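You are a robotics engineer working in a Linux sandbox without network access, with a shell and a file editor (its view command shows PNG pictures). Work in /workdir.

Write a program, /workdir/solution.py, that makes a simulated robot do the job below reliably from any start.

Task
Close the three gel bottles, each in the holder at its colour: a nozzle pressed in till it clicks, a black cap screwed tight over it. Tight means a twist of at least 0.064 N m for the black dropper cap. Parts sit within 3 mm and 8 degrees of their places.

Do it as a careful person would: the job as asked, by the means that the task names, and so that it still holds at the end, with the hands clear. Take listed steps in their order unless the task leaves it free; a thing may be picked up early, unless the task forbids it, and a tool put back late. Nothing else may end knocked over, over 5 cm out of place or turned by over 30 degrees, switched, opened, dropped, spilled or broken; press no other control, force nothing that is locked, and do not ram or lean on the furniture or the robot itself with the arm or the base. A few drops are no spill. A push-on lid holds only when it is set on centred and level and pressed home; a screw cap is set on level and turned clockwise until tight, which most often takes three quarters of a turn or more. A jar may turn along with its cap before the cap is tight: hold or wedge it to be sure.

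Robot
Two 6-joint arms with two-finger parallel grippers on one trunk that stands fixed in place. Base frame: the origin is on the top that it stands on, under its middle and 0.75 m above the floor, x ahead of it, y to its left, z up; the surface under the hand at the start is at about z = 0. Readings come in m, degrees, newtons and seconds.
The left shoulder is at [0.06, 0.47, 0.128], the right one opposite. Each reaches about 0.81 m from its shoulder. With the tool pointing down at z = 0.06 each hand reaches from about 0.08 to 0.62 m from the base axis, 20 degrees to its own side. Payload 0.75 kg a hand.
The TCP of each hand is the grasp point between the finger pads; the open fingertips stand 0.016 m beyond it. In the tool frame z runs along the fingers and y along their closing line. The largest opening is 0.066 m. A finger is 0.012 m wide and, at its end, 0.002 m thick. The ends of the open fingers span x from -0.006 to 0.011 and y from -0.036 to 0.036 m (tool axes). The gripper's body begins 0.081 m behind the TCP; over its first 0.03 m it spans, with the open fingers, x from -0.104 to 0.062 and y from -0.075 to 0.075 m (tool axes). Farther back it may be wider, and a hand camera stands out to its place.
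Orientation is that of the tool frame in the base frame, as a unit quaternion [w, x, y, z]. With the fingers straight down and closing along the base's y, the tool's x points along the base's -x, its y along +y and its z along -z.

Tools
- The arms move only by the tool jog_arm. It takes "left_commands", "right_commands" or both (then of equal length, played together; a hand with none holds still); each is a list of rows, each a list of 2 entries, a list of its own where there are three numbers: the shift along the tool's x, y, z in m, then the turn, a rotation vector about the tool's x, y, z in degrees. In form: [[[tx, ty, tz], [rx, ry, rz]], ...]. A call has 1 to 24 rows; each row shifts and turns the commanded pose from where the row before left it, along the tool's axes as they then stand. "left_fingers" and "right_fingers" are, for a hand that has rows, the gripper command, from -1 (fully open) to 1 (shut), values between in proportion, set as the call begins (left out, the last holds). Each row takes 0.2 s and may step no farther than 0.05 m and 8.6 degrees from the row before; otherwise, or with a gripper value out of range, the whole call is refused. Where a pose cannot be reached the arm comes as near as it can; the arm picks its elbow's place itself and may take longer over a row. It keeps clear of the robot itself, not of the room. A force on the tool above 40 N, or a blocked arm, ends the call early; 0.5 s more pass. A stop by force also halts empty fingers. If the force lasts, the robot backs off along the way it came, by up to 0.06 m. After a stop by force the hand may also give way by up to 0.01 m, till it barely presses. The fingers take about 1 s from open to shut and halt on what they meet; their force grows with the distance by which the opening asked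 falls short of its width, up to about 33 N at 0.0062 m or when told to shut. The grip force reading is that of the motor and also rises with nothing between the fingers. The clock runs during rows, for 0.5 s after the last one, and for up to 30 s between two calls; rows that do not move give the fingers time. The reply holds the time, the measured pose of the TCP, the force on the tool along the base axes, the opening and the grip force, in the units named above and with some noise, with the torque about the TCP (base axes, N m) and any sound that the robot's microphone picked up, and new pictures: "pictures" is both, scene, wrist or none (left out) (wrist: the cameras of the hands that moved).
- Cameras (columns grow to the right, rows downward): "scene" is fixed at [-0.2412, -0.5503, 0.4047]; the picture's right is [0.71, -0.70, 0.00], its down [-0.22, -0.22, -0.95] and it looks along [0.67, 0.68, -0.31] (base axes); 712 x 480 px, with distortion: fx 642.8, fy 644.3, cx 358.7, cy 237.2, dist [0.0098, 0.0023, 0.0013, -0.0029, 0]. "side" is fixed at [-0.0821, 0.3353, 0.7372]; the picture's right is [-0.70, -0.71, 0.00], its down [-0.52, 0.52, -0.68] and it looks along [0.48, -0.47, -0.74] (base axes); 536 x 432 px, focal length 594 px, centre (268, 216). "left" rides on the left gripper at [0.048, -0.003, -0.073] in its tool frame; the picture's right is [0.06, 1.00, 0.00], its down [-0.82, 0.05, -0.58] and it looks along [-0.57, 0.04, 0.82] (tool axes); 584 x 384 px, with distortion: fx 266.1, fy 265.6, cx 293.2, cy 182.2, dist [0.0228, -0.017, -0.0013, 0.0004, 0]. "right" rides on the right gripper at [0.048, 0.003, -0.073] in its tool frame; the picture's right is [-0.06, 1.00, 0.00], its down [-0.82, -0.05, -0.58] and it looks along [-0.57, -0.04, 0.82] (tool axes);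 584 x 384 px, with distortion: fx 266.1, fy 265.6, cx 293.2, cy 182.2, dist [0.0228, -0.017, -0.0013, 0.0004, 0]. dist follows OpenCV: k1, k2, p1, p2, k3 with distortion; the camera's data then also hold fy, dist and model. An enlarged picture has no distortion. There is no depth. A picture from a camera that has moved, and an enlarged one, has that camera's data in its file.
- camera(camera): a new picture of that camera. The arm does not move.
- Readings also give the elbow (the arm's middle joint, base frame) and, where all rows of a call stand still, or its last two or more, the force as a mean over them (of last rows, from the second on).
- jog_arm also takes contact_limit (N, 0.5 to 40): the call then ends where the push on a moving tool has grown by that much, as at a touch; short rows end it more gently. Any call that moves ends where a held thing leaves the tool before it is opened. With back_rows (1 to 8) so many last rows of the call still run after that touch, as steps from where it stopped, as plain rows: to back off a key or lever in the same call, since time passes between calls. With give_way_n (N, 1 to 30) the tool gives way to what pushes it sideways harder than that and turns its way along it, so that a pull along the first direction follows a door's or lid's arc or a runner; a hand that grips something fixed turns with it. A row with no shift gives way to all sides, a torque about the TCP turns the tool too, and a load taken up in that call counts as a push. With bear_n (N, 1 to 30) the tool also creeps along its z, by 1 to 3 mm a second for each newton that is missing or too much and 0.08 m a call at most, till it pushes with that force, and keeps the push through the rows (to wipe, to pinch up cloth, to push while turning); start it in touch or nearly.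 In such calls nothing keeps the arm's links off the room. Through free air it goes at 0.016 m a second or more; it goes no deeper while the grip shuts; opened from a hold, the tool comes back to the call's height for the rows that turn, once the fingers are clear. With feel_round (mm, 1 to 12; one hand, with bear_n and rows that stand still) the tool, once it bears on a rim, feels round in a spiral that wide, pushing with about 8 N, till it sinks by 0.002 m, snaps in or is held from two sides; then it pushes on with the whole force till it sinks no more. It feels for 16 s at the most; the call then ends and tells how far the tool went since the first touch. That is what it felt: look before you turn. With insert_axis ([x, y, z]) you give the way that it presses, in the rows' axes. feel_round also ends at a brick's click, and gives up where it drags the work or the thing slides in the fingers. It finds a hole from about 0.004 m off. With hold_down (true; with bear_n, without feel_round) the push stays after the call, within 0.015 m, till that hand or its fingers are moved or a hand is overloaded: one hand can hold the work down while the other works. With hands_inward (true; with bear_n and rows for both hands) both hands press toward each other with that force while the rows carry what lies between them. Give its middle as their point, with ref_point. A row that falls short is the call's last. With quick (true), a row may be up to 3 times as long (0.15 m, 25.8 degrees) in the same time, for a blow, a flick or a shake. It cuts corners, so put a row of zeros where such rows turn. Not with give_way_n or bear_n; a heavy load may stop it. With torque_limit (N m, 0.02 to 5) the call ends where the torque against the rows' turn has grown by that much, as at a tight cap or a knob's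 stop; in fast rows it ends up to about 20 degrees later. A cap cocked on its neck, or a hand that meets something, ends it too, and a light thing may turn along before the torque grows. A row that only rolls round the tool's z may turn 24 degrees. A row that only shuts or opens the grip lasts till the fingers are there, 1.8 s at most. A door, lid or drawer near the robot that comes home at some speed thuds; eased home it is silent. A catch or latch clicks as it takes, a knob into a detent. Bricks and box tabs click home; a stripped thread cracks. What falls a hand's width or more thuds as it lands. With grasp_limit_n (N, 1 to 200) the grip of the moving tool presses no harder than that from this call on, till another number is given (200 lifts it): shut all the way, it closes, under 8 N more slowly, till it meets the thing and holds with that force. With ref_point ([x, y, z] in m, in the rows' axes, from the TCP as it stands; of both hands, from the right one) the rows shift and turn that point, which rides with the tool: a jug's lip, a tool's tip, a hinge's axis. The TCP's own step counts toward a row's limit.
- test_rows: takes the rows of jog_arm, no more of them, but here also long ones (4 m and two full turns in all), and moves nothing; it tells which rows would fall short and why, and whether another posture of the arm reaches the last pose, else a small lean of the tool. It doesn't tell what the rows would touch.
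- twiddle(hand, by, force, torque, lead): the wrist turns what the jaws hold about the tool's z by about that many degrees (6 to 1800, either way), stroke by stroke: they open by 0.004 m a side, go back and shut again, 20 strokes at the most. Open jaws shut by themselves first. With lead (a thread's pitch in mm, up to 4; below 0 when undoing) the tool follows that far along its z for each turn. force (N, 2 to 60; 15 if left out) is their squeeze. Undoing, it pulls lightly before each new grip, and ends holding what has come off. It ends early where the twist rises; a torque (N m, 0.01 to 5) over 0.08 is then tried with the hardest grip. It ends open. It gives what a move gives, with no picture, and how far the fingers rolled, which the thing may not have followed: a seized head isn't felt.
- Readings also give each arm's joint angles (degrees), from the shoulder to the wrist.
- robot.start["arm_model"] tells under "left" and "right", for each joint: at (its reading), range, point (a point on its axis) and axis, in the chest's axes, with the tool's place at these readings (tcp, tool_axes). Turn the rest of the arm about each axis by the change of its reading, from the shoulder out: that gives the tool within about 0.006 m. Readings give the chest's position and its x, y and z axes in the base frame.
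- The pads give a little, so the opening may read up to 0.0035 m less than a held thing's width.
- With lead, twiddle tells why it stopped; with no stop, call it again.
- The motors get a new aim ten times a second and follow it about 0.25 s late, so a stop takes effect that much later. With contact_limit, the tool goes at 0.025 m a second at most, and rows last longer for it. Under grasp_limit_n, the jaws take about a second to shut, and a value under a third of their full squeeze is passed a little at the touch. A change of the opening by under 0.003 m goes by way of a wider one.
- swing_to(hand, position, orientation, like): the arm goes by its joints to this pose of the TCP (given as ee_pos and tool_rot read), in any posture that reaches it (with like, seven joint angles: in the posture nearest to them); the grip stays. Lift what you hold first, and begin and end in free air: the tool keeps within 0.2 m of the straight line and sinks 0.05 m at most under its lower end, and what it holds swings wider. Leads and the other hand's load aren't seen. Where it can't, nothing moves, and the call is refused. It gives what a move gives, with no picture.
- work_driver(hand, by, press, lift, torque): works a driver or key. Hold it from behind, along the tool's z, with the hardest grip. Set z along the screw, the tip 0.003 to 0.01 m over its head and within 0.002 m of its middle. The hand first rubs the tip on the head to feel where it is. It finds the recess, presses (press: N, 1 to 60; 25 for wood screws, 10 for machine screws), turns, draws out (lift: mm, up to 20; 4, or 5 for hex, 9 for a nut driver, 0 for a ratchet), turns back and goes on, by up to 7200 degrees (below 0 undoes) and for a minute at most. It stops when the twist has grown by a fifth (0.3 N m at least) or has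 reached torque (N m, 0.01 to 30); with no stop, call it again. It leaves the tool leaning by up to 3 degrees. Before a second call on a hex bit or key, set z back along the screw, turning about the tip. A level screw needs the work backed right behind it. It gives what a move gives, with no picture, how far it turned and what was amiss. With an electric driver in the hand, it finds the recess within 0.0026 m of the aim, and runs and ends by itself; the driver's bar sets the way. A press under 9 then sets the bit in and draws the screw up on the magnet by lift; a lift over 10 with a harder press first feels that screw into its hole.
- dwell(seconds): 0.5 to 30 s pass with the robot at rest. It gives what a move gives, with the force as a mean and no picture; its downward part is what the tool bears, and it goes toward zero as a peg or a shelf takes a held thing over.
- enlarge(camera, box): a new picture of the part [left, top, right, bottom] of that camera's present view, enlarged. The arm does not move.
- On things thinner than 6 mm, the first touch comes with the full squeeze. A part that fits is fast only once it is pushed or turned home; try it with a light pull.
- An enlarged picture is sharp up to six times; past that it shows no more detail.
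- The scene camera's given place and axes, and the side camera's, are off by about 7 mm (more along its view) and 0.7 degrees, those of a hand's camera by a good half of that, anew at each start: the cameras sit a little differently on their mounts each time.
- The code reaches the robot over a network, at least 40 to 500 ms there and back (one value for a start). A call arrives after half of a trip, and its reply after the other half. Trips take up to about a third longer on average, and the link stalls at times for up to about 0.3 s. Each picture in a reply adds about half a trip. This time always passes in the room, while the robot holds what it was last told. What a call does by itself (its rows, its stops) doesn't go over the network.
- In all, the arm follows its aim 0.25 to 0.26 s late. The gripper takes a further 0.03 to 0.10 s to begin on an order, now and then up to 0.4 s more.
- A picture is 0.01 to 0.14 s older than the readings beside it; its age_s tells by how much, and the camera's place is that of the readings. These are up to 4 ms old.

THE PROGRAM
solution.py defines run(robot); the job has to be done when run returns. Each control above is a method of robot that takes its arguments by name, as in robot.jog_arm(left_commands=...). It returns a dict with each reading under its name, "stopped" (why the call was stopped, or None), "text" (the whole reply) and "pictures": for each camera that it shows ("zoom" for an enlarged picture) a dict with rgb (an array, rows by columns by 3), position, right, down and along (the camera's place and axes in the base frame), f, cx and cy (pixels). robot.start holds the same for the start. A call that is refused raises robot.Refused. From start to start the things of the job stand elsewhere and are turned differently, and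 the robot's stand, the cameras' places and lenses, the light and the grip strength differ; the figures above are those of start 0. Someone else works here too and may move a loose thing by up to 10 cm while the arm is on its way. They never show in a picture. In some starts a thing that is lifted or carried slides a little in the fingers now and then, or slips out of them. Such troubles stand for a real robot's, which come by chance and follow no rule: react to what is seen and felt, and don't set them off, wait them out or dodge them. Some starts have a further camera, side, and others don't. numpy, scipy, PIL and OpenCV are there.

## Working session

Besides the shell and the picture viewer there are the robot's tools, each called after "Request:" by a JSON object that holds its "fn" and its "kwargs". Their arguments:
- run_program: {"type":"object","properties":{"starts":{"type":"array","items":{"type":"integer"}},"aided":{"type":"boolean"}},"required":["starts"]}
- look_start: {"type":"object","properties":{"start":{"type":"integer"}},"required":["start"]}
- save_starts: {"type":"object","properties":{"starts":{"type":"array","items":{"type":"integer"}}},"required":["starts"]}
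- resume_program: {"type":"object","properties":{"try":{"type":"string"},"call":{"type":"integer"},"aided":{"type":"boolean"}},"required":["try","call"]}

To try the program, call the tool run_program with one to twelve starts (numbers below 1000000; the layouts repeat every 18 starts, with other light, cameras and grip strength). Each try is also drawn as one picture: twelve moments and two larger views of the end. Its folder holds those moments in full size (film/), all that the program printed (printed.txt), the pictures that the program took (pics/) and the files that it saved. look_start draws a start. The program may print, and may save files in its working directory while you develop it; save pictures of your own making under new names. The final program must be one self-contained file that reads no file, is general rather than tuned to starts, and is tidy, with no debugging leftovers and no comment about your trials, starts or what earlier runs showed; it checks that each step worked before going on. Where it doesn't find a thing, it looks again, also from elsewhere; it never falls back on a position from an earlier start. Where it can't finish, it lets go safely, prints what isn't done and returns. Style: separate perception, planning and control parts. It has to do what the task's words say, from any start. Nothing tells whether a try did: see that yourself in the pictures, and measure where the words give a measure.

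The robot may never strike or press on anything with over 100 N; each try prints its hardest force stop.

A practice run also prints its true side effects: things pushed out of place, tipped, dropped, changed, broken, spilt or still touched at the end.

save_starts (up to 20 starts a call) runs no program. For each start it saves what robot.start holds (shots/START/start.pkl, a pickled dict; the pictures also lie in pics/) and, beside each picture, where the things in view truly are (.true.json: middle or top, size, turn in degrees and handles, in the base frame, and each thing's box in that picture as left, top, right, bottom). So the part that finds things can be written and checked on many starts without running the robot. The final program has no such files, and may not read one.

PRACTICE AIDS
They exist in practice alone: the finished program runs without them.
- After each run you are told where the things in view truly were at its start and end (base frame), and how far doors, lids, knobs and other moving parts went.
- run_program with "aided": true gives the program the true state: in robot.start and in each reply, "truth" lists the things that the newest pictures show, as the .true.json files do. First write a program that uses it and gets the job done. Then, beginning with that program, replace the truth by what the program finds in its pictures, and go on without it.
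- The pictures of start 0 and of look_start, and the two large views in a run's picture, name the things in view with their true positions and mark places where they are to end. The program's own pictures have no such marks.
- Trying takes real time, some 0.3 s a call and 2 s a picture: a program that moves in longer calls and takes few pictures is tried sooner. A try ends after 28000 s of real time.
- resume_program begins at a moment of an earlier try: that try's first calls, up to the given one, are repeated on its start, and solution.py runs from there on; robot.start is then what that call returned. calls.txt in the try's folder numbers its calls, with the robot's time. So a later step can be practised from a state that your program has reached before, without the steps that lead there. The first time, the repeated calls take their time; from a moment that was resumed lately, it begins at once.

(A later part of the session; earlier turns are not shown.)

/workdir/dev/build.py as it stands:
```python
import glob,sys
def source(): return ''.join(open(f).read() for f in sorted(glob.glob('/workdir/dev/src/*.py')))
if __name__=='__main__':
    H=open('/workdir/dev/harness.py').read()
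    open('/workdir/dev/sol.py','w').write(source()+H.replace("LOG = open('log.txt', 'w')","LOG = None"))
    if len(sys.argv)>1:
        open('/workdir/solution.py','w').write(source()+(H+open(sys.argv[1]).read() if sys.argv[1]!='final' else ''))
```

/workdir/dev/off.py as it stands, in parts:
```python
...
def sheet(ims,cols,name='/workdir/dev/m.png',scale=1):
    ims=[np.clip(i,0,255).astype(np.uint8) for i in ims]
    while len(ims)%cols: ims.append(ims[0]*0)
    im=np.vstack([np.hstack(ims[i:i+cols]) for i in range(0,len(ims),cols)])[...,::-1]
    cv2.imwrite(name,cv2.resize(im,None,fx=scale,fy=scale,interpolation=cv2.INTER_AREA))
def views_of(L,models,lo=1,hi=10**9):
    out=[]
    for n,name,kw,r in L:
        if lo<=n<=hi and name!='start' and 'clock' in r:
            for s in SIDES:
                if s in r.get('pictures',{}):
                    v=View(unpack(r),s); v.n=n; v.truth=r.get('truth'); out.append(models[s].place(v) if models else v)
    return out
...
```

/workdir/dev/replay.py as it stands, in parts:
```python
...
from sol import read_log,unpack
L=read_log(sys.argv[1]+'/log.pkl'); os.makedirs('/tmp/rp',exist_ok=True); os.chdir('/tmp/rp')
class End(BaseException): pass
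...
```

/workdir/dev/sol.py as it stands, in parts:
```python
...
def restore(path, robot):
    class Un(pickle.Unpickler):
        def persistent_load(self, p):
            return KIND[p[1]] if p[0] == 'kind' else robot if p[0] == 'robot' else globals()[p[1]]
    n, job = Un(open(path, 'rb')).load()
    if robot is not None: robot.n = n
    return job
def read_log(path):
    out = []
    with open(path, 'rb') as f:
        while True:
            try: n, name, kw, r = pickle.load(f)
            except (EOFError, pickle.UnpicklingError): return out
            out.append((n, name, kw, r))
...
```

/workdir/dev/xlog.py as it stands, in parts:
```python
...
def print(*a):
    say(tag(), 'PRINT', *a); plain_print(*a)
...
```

View /workdir/runs/016_start371/film.png

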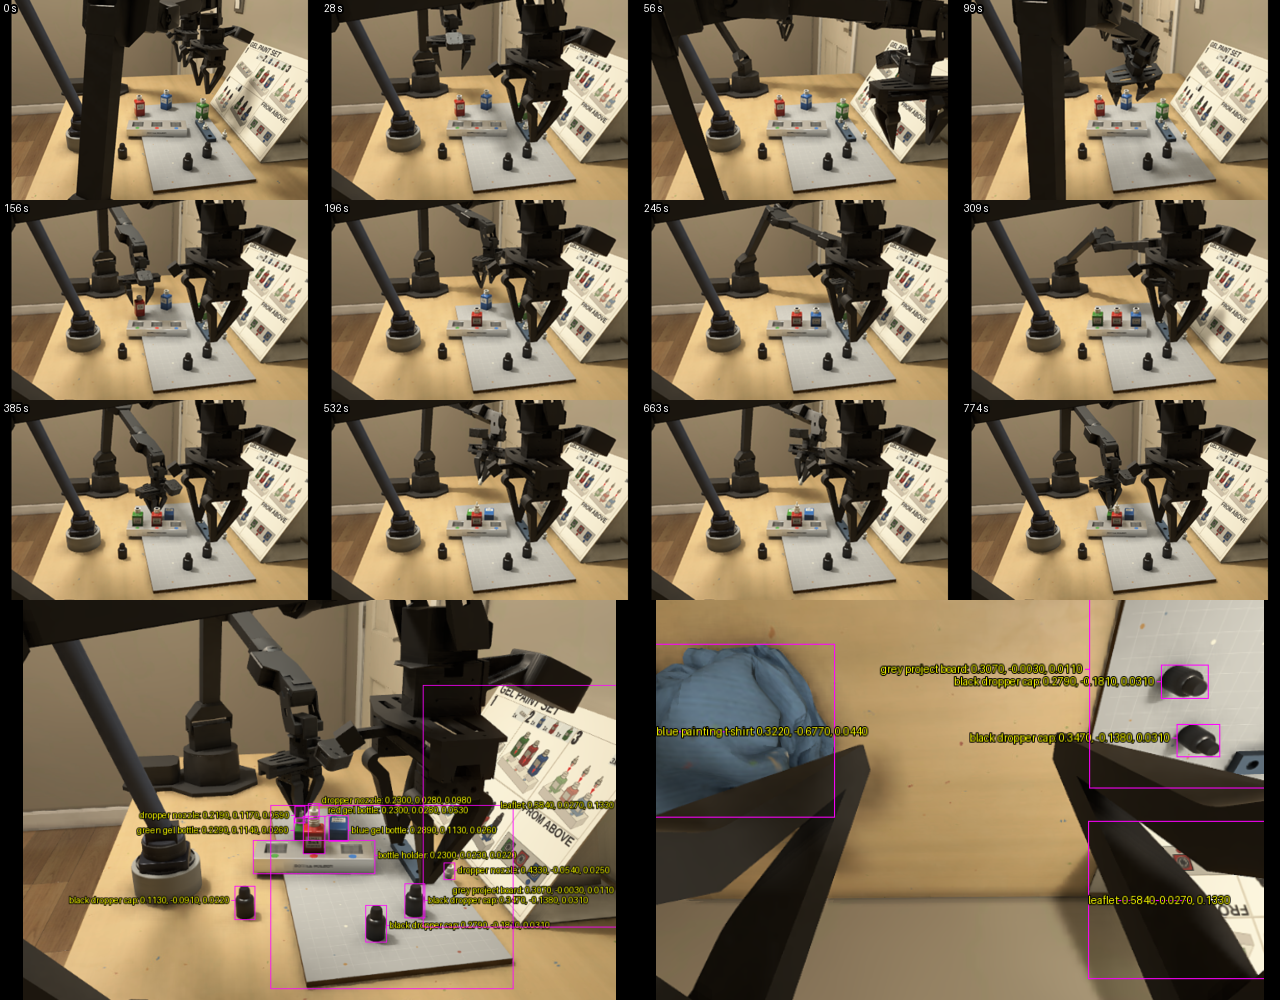

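```bash
cd /workdir; grep -v checkpoint runs/016_start371/log.txt | cut -c1-170 | sed -n 111,135p; python3 dev/build.py; cat > dev/t.py <<'E'
from off import *
d='runs/016_start371'
job=restore(d+'/ck_128.pkl',None); L=read_log(d+'/log.pkl'); V=views_of(L,job.models,128,275)
last={}
for n,name,kw,r in L:
    for t in r.get('truth') or []:
        if 'gel' in t['name']:
            k=(tuple(np.round(t['centre'],2)),t['tilt']//10)
            if last.get(t['name'])!=k and n>128: print(n,t['name'],t['centre'],t['tilt'])
            last[t['name']]=k
ims=[]
for v in V:
    if v.n in (141,150,179,205,236,249):
        im=v.image.copy(); cv2.putText(im,str(v.n),(5,25),0,.8,(255,0,0),2); ims.append(im)
sheet(ims,3)
E
OMP_NUM_THREADS=1 python3 dev/t.py
```

```text
 249    523 PRINT Looking again: the holder is not where it was.
 249    523 RECOVER [0.18 0.01 0.15] nozzle
 259    546   holder True [ 0.5 -0.4  0.   0.   0.  -0. ] 0.67
 259    546   confirm cap 2 [-0.3 -0.4  0.1  0.   0.   0. ] 0.96
 259    546 review 4 cap [ 350. -138.   26.] lean 0 sc 0.98; cap [ 282. -181.   26.] lean 0 sc 0.95; cap [115. -92.  17.] lean 0 sc 0.92 cpu 57
 259    546 LET GO
 261    553   !! left stopped in row 7 (left hand): the force on the tool passed its limit at 54 N (the readings are from after the stop); the commanded pose is now the m
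 261    553 PRINT Looking again: the left arm stopped: stopped in row 7 (left hand): the force on the tool passed its limit at 54 N (the readings are from after the stop)
 261    553 RECOVER [0.18 0.01 0.15] nozzle
 271    577   holder True [-0.1 -0.2  0.   0.   0.  -0.1] 0.74
 271    577   confirm cap 2 [-0.2 -0.3  0.1  0.   0.  -0. ] 0.94
 271    577 review 4 cap [ 350. -138.   26.] lean 0 sc 0.98; cap [ 282. -181.   26.] lean 0 sc 0.95; cap [115. -92.  17.] lean 0 sc 0.92 cpu 61
 271    577 LET GO
 273    585   !! left stopped in row 6 (left hand): the force on the tool passed its limit at 58 N (the readings are from after the stop); the commanded pose is now the m
 273    585 PRINT Looking again: the left arm stopped: stopped in row 6 (left hand): the force on the tool passed its limit at 58 N (the readings are from after the stop)
 273    585 RECOVER [0.18 0.01 0.15] nozzle
 283    610   holder True [-0.2 -0.   0.   0.   0.  -0. ] 0.75
 283    610   confirm cap 2 [-0.3 -0.3  0.1  0.   0.  -0. ] 0.94
 283    610 review 4 cap [ 350. -138.   26.] lean 0 sc 0.98; cap [ 282. -181.   26.] lean 0 sc 0.95; cap [115. -92.  17.] lean 0 sc 0.92 cpu 66
 283    610 LET GO
 285    618   !! left stopped in row 6 (left hand): the force on the tool passed its limit at 53 N (the readings are from after the stop); the commanded pose is now the m
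 285    618 PRINT Looking again: the left arm stopped: stopped in row 6 (left hand): the force on the tool passed its limit at 53 N (the readings are from after the stop)
 285    618 RECOVER [0.18 0.01 0.15] nozzle
 295    643   holder True [ 0.2 -0.   0.   0.   0.  -0. ] 0.75
 295    643   confirm cap 2 [-0.4 -0.3  0.1  0.   0.  -0. ] 0.94
148 blue gel bottle [0.292, 0.017, 0.08] 1
149 blue gel bottle [0.307, -0.003, 0.089] 1
151 blue gel bottle [0.307, -0.003, 0.099] 1
152 blue gel bottle [0.289, 0.113, 0.026] 90
247 green gel bottle [0.169, 0.038, 0.08] 1
248 green gel bottle [0.177, 0.015, 0.088] 1
250 green gel bottle [0.176, 0.015, 0.097] 1
251 green gel bottle [0.172, 0.041, 0.15] 1
253 green gel bottle [0.228, 0.116, 0.026] 90
333 green gel bottle [0.229, 0.114, 0.026] 90
```

View /workdir/dev/m.png

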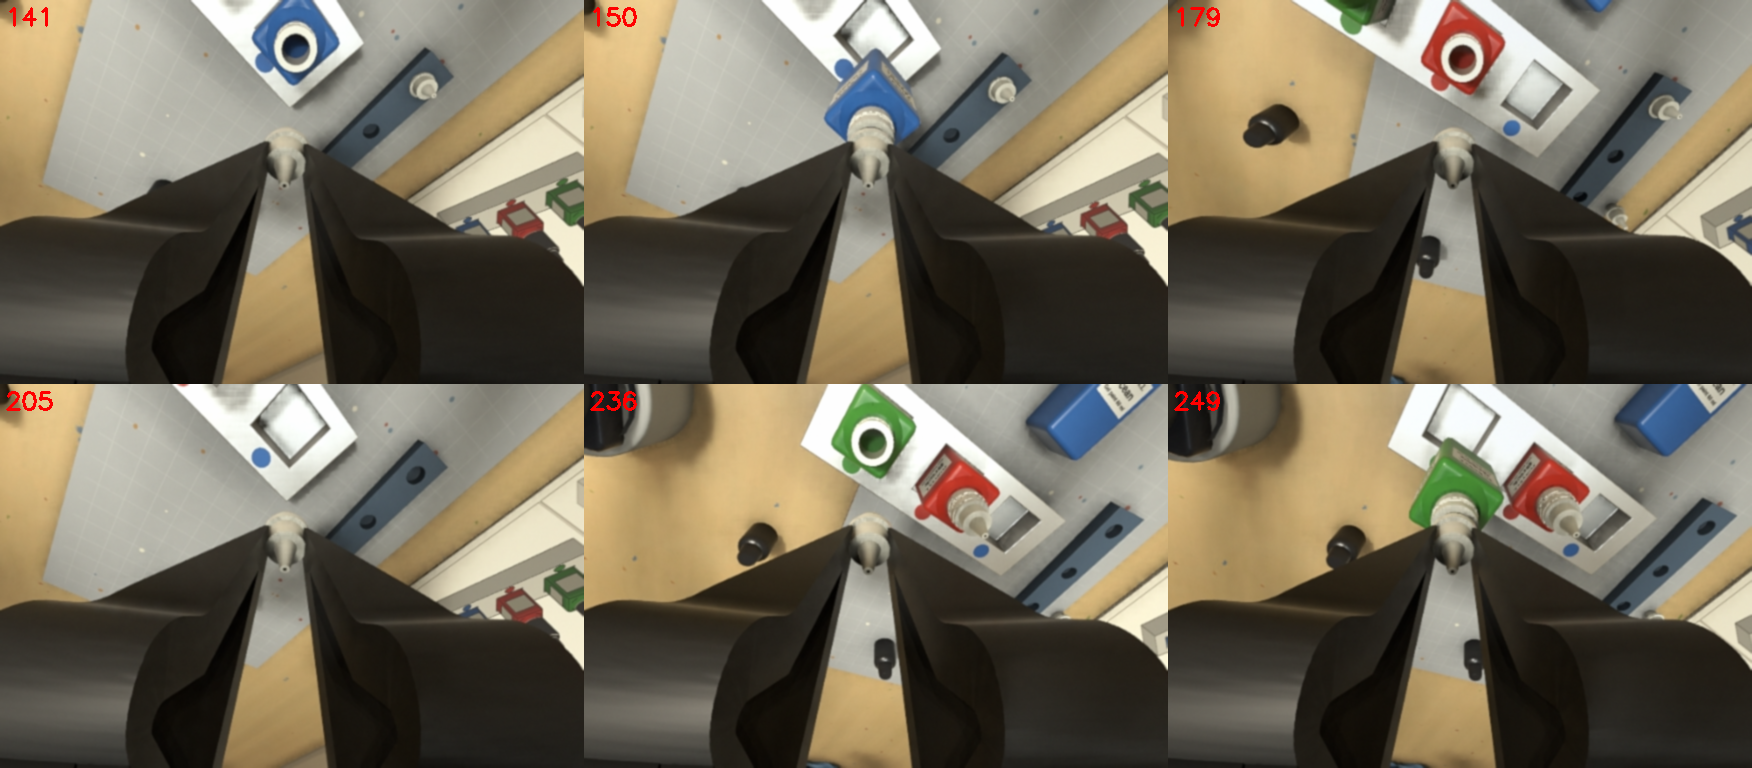

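```bash
cd /workdir; grep -v checkpoint runs/016_start367/log.txt | cut -c1-200 | grep -v -E 'confirm cap|press 3 |holder True' | awk '$1>85' | head -125
```

```text
  92    223 DONE red 1
  98    239 closer [-1.5 -0.3 -1.9  2.6  0.4  0.9] blue bottle [482. 416.  18.] lean 88 sc 0.76
  98    239 PICK blue bottle [482. 416.  18.] lean 88 sc 0.76 left slant -44 cost 3.1 to [120.  60.   0.] lean 0
 101    254   confirm blue bottle 1 [-1.7 -0.8 -1.  -0.4  1.6 -0.4] 0.83
 110    269   trim [ 0.2  1.1 -1.5] -> [0.1 0.4 1.9] calls 7
 111    270   shut  op 33.4 F [3.8, 1.1, -0.4] 
 113    273   in_hand [-0.4  0.1 -1.4  0.3 -1.5 -0.2] 0.89 foot [24.2  0.  36.5] op 33.4
 116    286   in_hand [-0.1  0.1 -0.9 -0.1  0.8  0.5] 0.67 foot [24.3 -0.  35.4] op 33.4
 118    290   press 2.5 foot [119.7  58.8   3. ] lean 0.5 op 33.4 F [-2.8, 3.0, 8.2] 
 119    291   press 2.5 foot [119.6  58.9   2.9] lean 0.5 op 33.4 F [1.8, -3.7, 9.1] 
 123    296 PICK blue bottle [119.  59.  30.] lean 0 sc 0.76 left slant 0 cost 0.2 last
 126    304   confirm blue bottle 1 [ 1.6 -0.6 -0.   0.   0.  -0.1] 0.93
 132    314   trim [-0.8 -0.6 -0.7] -> [-0.3 -0.1  0.3] calls 4
 133    315   shut  op 33.1 F [0.3, -2.4, 0.3] 
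 135    318   in_hand [-0.1  0.2 -0.5  0.2 -0.   0.1] 0.85 foot [ 2.4  0.1 55.2] op 33.1
 137    322   in_hand [-0.  -0.3  0.3  0.3  0.3 -0. ] 0.73 foot [ 2.3 -0.2 55.8] op 33.1
 140    327   trim [0.5 1.7 0. ] -> [ 0.4 -0.2 -0.6] calls 2
 141    328   lower 6.9 foot [-0.3  0.4 18.5] lean 0.5 op 33.1 F [-2.9, 5.9, 0.5] 
 142    329   press 3.5 foot [-0.4 -0.5 15.9] lean 0.3 op 33.1 F [0.8, -2.0, 3.1] 
 148    337 DONE blue 1
 148    337 PICK nozzle [441.  66.  22.] lean 0 sc 0.80 left slant 0 cost 0.6 last
 150    343   confirm nozzle 1 [0.4 0.5 0.  0.  0.  0. ] 0.83
 157    354   trim [ 0.4  0.9 -2.9] -> [ 0.2  0.4 -0.5] calls 5
 158    356   shut  op 12.4 F [-0.7, 0.7, -0.4] 
 160    358   in_hand [ 0.   0.2 -1.1 -0.4  0.2 -0. ] 0.78 foot [ 1.7  0.1 29.1] op 12.4
 162    363   in_hand [ 0.   0.1  0.2 -0.1  0.1 -0. ] 0.74 foot [ 1.6  0.2 29.5] op 12.4
 162    363   stack True [ 0.7  0.8 -0.   0.   0.  -0.2] vs pocket [0.7 0.8]
 165    367   trim [ 0.1 -0.3 -0.1] -> [ 0.2 -0.3 -0.3] calls 1
 166    369   lower 7.2 foot [ 0.4 -0.3  9.7] lean 0.5 op 12.4 F [0.0, -2.6, 4.6] 
 167    370   press 3.5 foot [-0.5  0.   7.1] lean 0.5 op 12.4 F [3.4, -5.8, 7.7] 
 169    373   press 9 foot [-0.5  0.2  5.4] lean 0.4 op 12.4 F [3.0, -5.0, 13.4] 
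 170    374   !! left None snap
 170    374   press 13 foot [-0.4  0.5  1.2] lean 0.6 op 12.4 F [2.8, -4.6, 14.7] snap
 174    380 DONE blue 2
 174    380 PICK nozzle [448. 140.  22.] lean 0 sc 0.62 left slant 0 cost 0.0 last
 176    384   confirm nozzle 1 [-0.1  0.5  0.   0.   0.   0. ] 0.80
 185    400   trim [ 0.8  0.4 -1.5] -> [ 0.5 -0.7  2.3] calls 7
 186    401   shut  op 12.5 F [5.2, -5.0, 0.6] 
 188    404   in_hand [ 0.2  0.3 -1.1 -0.2  0.7  0. ] 0.74 foot [ 3.8  0.2 31.5] op 12.5
 190    408   in_hand [ 0.1 -0.  -0.2 -0.   0.2  0. ] 0.74 foot [ 3.8  0.3 31.8] op 12.5
 190    408   stack True [ 0.2  1.  -0.   0.   0.   0.2] vs pocket [0.2 1. ]
 199    423   trim [0.  0.5 0.3] -> [ 1.  -0.2 -0.3] calls 7
 200    424   lower 7.2 foot [ 0.9 -1.2  8.1] lean 0.9 op 12.5 F [-2.6, 3.1, 4.4] 
 201    426   press 3.5 foot [ 0.6 -0.5  6.3] lean 0.9 op 12.5 F [1.7, -4.6, 9.8] 
 205    431   press 9 foot [ 0.3 -0.2  0.3] lean 1.0 op 12.6 F [1.9, -1.6, 11.3] 
 206    432   !! left None snap
 206    432   press 13 foot [ 0.4 -0.1 -3. ] lean 1.0 op 12.6 F [1.2, -3.2, 18.0] snap
 210    438 DONE red 2
 216    452 closer [ 0.5  0.9  0.2 -0.4  1.7  0.1] nozzle [468.  98.   9.] lean 102 sc 0.78
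 216    452 PICK nozzle [468.  98.   9.] lean 102 sc 0.78 left slant 108 cost 6.4 to [293. 280.  20.] lean 102
 219    467   confirm nozzle 1 [ 0.  -0.8  0.1 -0.   0.  -0. ] 0.85
 224    475   trim [ 1.8 -1.1  2.6] -> [ 0.1 -0.2 -0.2] calls 3
 225    476   shut  op 13.8 F [1.0, -1.1, 0.6] 
 227    478   in_hand [-1.8 -0.1 -2.5  0.4  0.4 -1.1] 0.79 foot [-16.4  -0.2   3.3] op 13.8
 230    487   in_hand [ 0.6  0.3  1.7  0.3  3.9 -0.6] 0.57 foot [-16.4  -0.2   4.7] op 13.7
 232    490   press 2.5 foot [293.9 280.2  22. ] lean 101.5 op 13.7 F [-0.4, 1.3, 14.7] 
 242    509 closer [-0.6  0.  -1.3  0.3  0.6 -1.4] nozzle [281. 281.  18.] lean 101 sc 0.82
 242    509 PICK nozzle [281. 281.  18.] lean 101 sc 0.82 left slant -56 cost 6.0 to [280. 280.   9.] lean 0
 245    525   confirm nozzle 1 [ 0.4  0.2 -0.3 -0.2  0.8  1.1] 0.80
 249    531   trim [-0.1  0.9  0.7] -> [-0.5  0.5  0.3] calls 2
 250    532   shut  op 15.9 F [0.3, 1.8, 0.2] 
 250    532 PRINT Looking again: the nozzle is not firmly between the fingers.
 250    532 RECOVER [0.28 0.28 0.02] None
 264    564   holder False [0. 0. 0. 0. 0. 0.] 0.36
 264    564 review 4 cap [334. -81.  26.] lean 0 sc 0.98; cap [440. -49.  26.] lean 0 sc 0.98; cap [279. -19.  26.] lean 0 sc 0.98; nozzle [280. 281.  18.] lean 101 sc 0.86 cpu 83
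 270    584 closer [ 0.  -0.3  0.5  0.1 -0.  -0.4] nozzle [280. 281.  19.] lean 101 sc 0.79
 270    584 PICK nozzle [280. 281.  19.] lean 101 sc 0.79 left slant -56 cost 5.9 to [280. 280.   9.] lean 0
 272    597   confirm nozzle 1 [ 0.5 -0.2 -0.3  0.   0.9 -0.1] 0.80
 276    603   trim [ 1.  -1.7  1.3] -> [0.2 0.2 0.3] calls 2
 277    604   shut  op 15.7 F [0.6, 1.6, 2.1] 
 277    604 PRINT Looking again: the nozzle is not firmly between the fingers.
 277    604 RECOVER [0.28 0.28 0.02] None
 291    636   holder False [0. 0. 0. 0. 0. 0.] 0.35
 291    636 review 4 cap [334. -81.  26.] lean 0 sc 0.98; cap [440. -49.  26.] lean 0 sc 0.98; cap [279. -19.  26.] lean 0 sc 0.98; nozzle [280. 281.  18.] lean 102 sc 0.85 cpu 98
 297    656 closer [ 0.3 -0.3  0.1  0.1  0.2 -0.7] nozzle [281. 281.  19.] lean 101 sc 0.80
 297    656 PICK nozzle [281. 281.  19.] lean 101 sc 0.80 left slant -56 cost 6.0 to [280. 280.   9.] lean 0
 299    667   confirm nozzle 1 [-0.   0.1 -0.4 -0.1  0.8  0.6] 0.81
 308    682   trim [-1.7 -3.6  1.7] -> [ 1.4  0.6 -0.2] calls 7
 309    683   shut  op 16.0 F [0.5, 2.1, -0.3] 
 309    683 PRINT Looking again: the nozzle is not firmly between the fingers.
 309    683 RECOVER [0.28 0.28 0.02] None
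 323    716   holder False [0. 0. 0. 0. 0. 0.] 0.37
 323    716 review 4 cap [334. -81.  26.] lean 0 sc 0.98; cap [440. -49.  26.] lean 0 sc 0.98; cap [279. -19.  26.] lean 0 sc 0.98; nozzle [280. 283.  18.] lean 102 sc 0.84 cpu 111
 329    735 closer [ 0.2 -0.1 -0.1 -0.1  0.   0.5] nozzle [280. 283.  18.] lean 102 sc 0.81
 329    735 PICK nozzle [280. 283.  18.] lean 102 sc 0.81 left slant -56 cost 6.1 to [280. 280.   9.] lean 0
 331    748   confirm nozzle 1 [ 0.4 -0.4 -0.5  0.   1.2 -0.5] 0.82
 335    754   trim [ 1.1 -0.2  0.7] -> [ 0.2 -0.2  0.4] calls 2
 336    755   shut  op 15.9 F [-0.1, -1.9, -1.0] 
 336    755 PRINT Looking again: the nozzle is not firmly between the fingers.
 336    755 RECOVER [0.28 0.28 0.02] None
 350    786   holder False [0. 0. 0. 0. 0. 0.] 0.36
 350    786 review 4 cap [334. -81.  26.] lean 0 sc 0.98; cap [440. -49.  26.] lean 0 sc 0.98; cap [279. -19.  26.] lean 0 sc 0.98; nozzle [-16. -55.  11.] lean 69 sc 0.68 cpu 122
 360    826 PRINT Looking again: the nozzle is not where it was.
 360    826 RECOVER [-0.02 -0.05  0.01] None
 373    879   holder False [0. 0. 0. 0. 0. 0.] 0.25
 373    879 review 4 cap [334. -81.  26.] lean 0 sc 0.98; cap [440. -49.  26.] lean 0 sc 0.98; cap [279. -19.  26.] lean 0 sc 0.98 cpu 134
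 373    879 PRINT Looking again: a nozzle is missing.
 373    879 RECOVER None None
 403    954 review 14 cap [334. -81.  26.] lean 0 sc 0.98; cap [440. -49.  26.] lean 0 sc 0.98; cap [279. -19.  26.] lean 0 sc 0.98; nozzle [281. 283.  18.] lean 101 sc 0.69 cpu 146
 410    982 closer [-0.5 -0.4  1.1  0.3 -1.2 -1.3] nozzle [280. 283.  19.] lean 102 sc 0.88
 410    982 PICK nozzle [280. 283.  19.] lean 102 sc 0.88 left slant -56 cost 6.0 to [280. 280.   9.] lean 0
 413    995   confirm nozzle 1 [-0.2 -0.1 -0.6 -0.2  1.8  0.6] 0.82
 417   1001   trim [ 0.8 -0.3  0.4] -> [ 0.2 -0.1 -0.5] calls 2
 418   1002   shut  op 16.0 F [-0.2, -1.2, -0.6] 
 418   1002 PRINT Looking again: the nozzle is not firmly between the fingers.
 418   1002 RECOVER [0.28 0.28 0.02] None
 432   1034   holder False [0. 0. 0. 0. 0. 0.] 0.45
 432   1034 review 4 cap [334. -81.  26.] lean 0 sc 0.98; cap [440. -49.  26.] lean 0 sc 0.98; cap [279. -19.  26.] lean 0 sc 0.98; nozzle [280. 282.  18.] lean 101 sc 0.86 cpu 160
 438   1054 closer [ 0.2 -0.1  0.7  0.  -0.7 -0.1] nozzle [280. 282.  19.] lean 102 sc 0.80
 438   1054 PICK nozzle [280. 282.  19.] lean 102 sc 0.80 left slant -56 cost 6.0 to [280. 280.   9.] lean 0
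 440   1066   confirm nozzle 1 [ 0.1 -0.2 -0.5 -0.2  1.3  0.7] 0.82
 444   1072   trim [ 2.4 -0.1  1.5] -> [ 0.2 -0.5 -0.4] calls 2
 445   1073   shut  op 15.9 F [1.4, -3.5, 1.0] 
 445   1073 PRINT Looking again: the nozzle is not firmly between the fingers.
 445   1073 RECOVER [0.28 0.28 0.02] None
 459   1105   holder False [0. 0. 0. 0. 0. 0.] 0.40
 459   1105 review 4 cap [334. -81.  26.] lean 0 sc 0.98; cap [440. -49.  26.] lean 0 sc 0.98; cap [279. -19.  26.] lean 0 sc 0.98; nozzle [280. 283.  19.] lean 102 sc 0.85 cpu 174
 465   1124 closer [ 0.1 -0.2 -0.4  0.   0.8 -0.2] nozzle [280. 282.  18.] lean 101 sc 0.81
 465   1124 PICK nozzle [280. 282.  18.] lean 101 sc 0.81 left slant -56 cost 6.0 to [280. 280.   9.] lean 0
 467   1136   confirm nozzle 1 [ 0.3 -0.1 -0.6 -0.   1.3 -0.1] 0.82
 471   1143   trim [ 0.1 -0.9  0.4] -> [ 0.5  0.3 -0.2] calls 2
 472   1144   shut  op 16.1 F [1.0, 0.3, -0.9] 
 472   1144 PRINT Looking again: the nozzle is not firmly between the fingers.
 472   1144 RECOVER [0.28 0.28 0.02] None
 486   1176   holder False [0. 0. 0. 0. 0. 0.] 0.41
```

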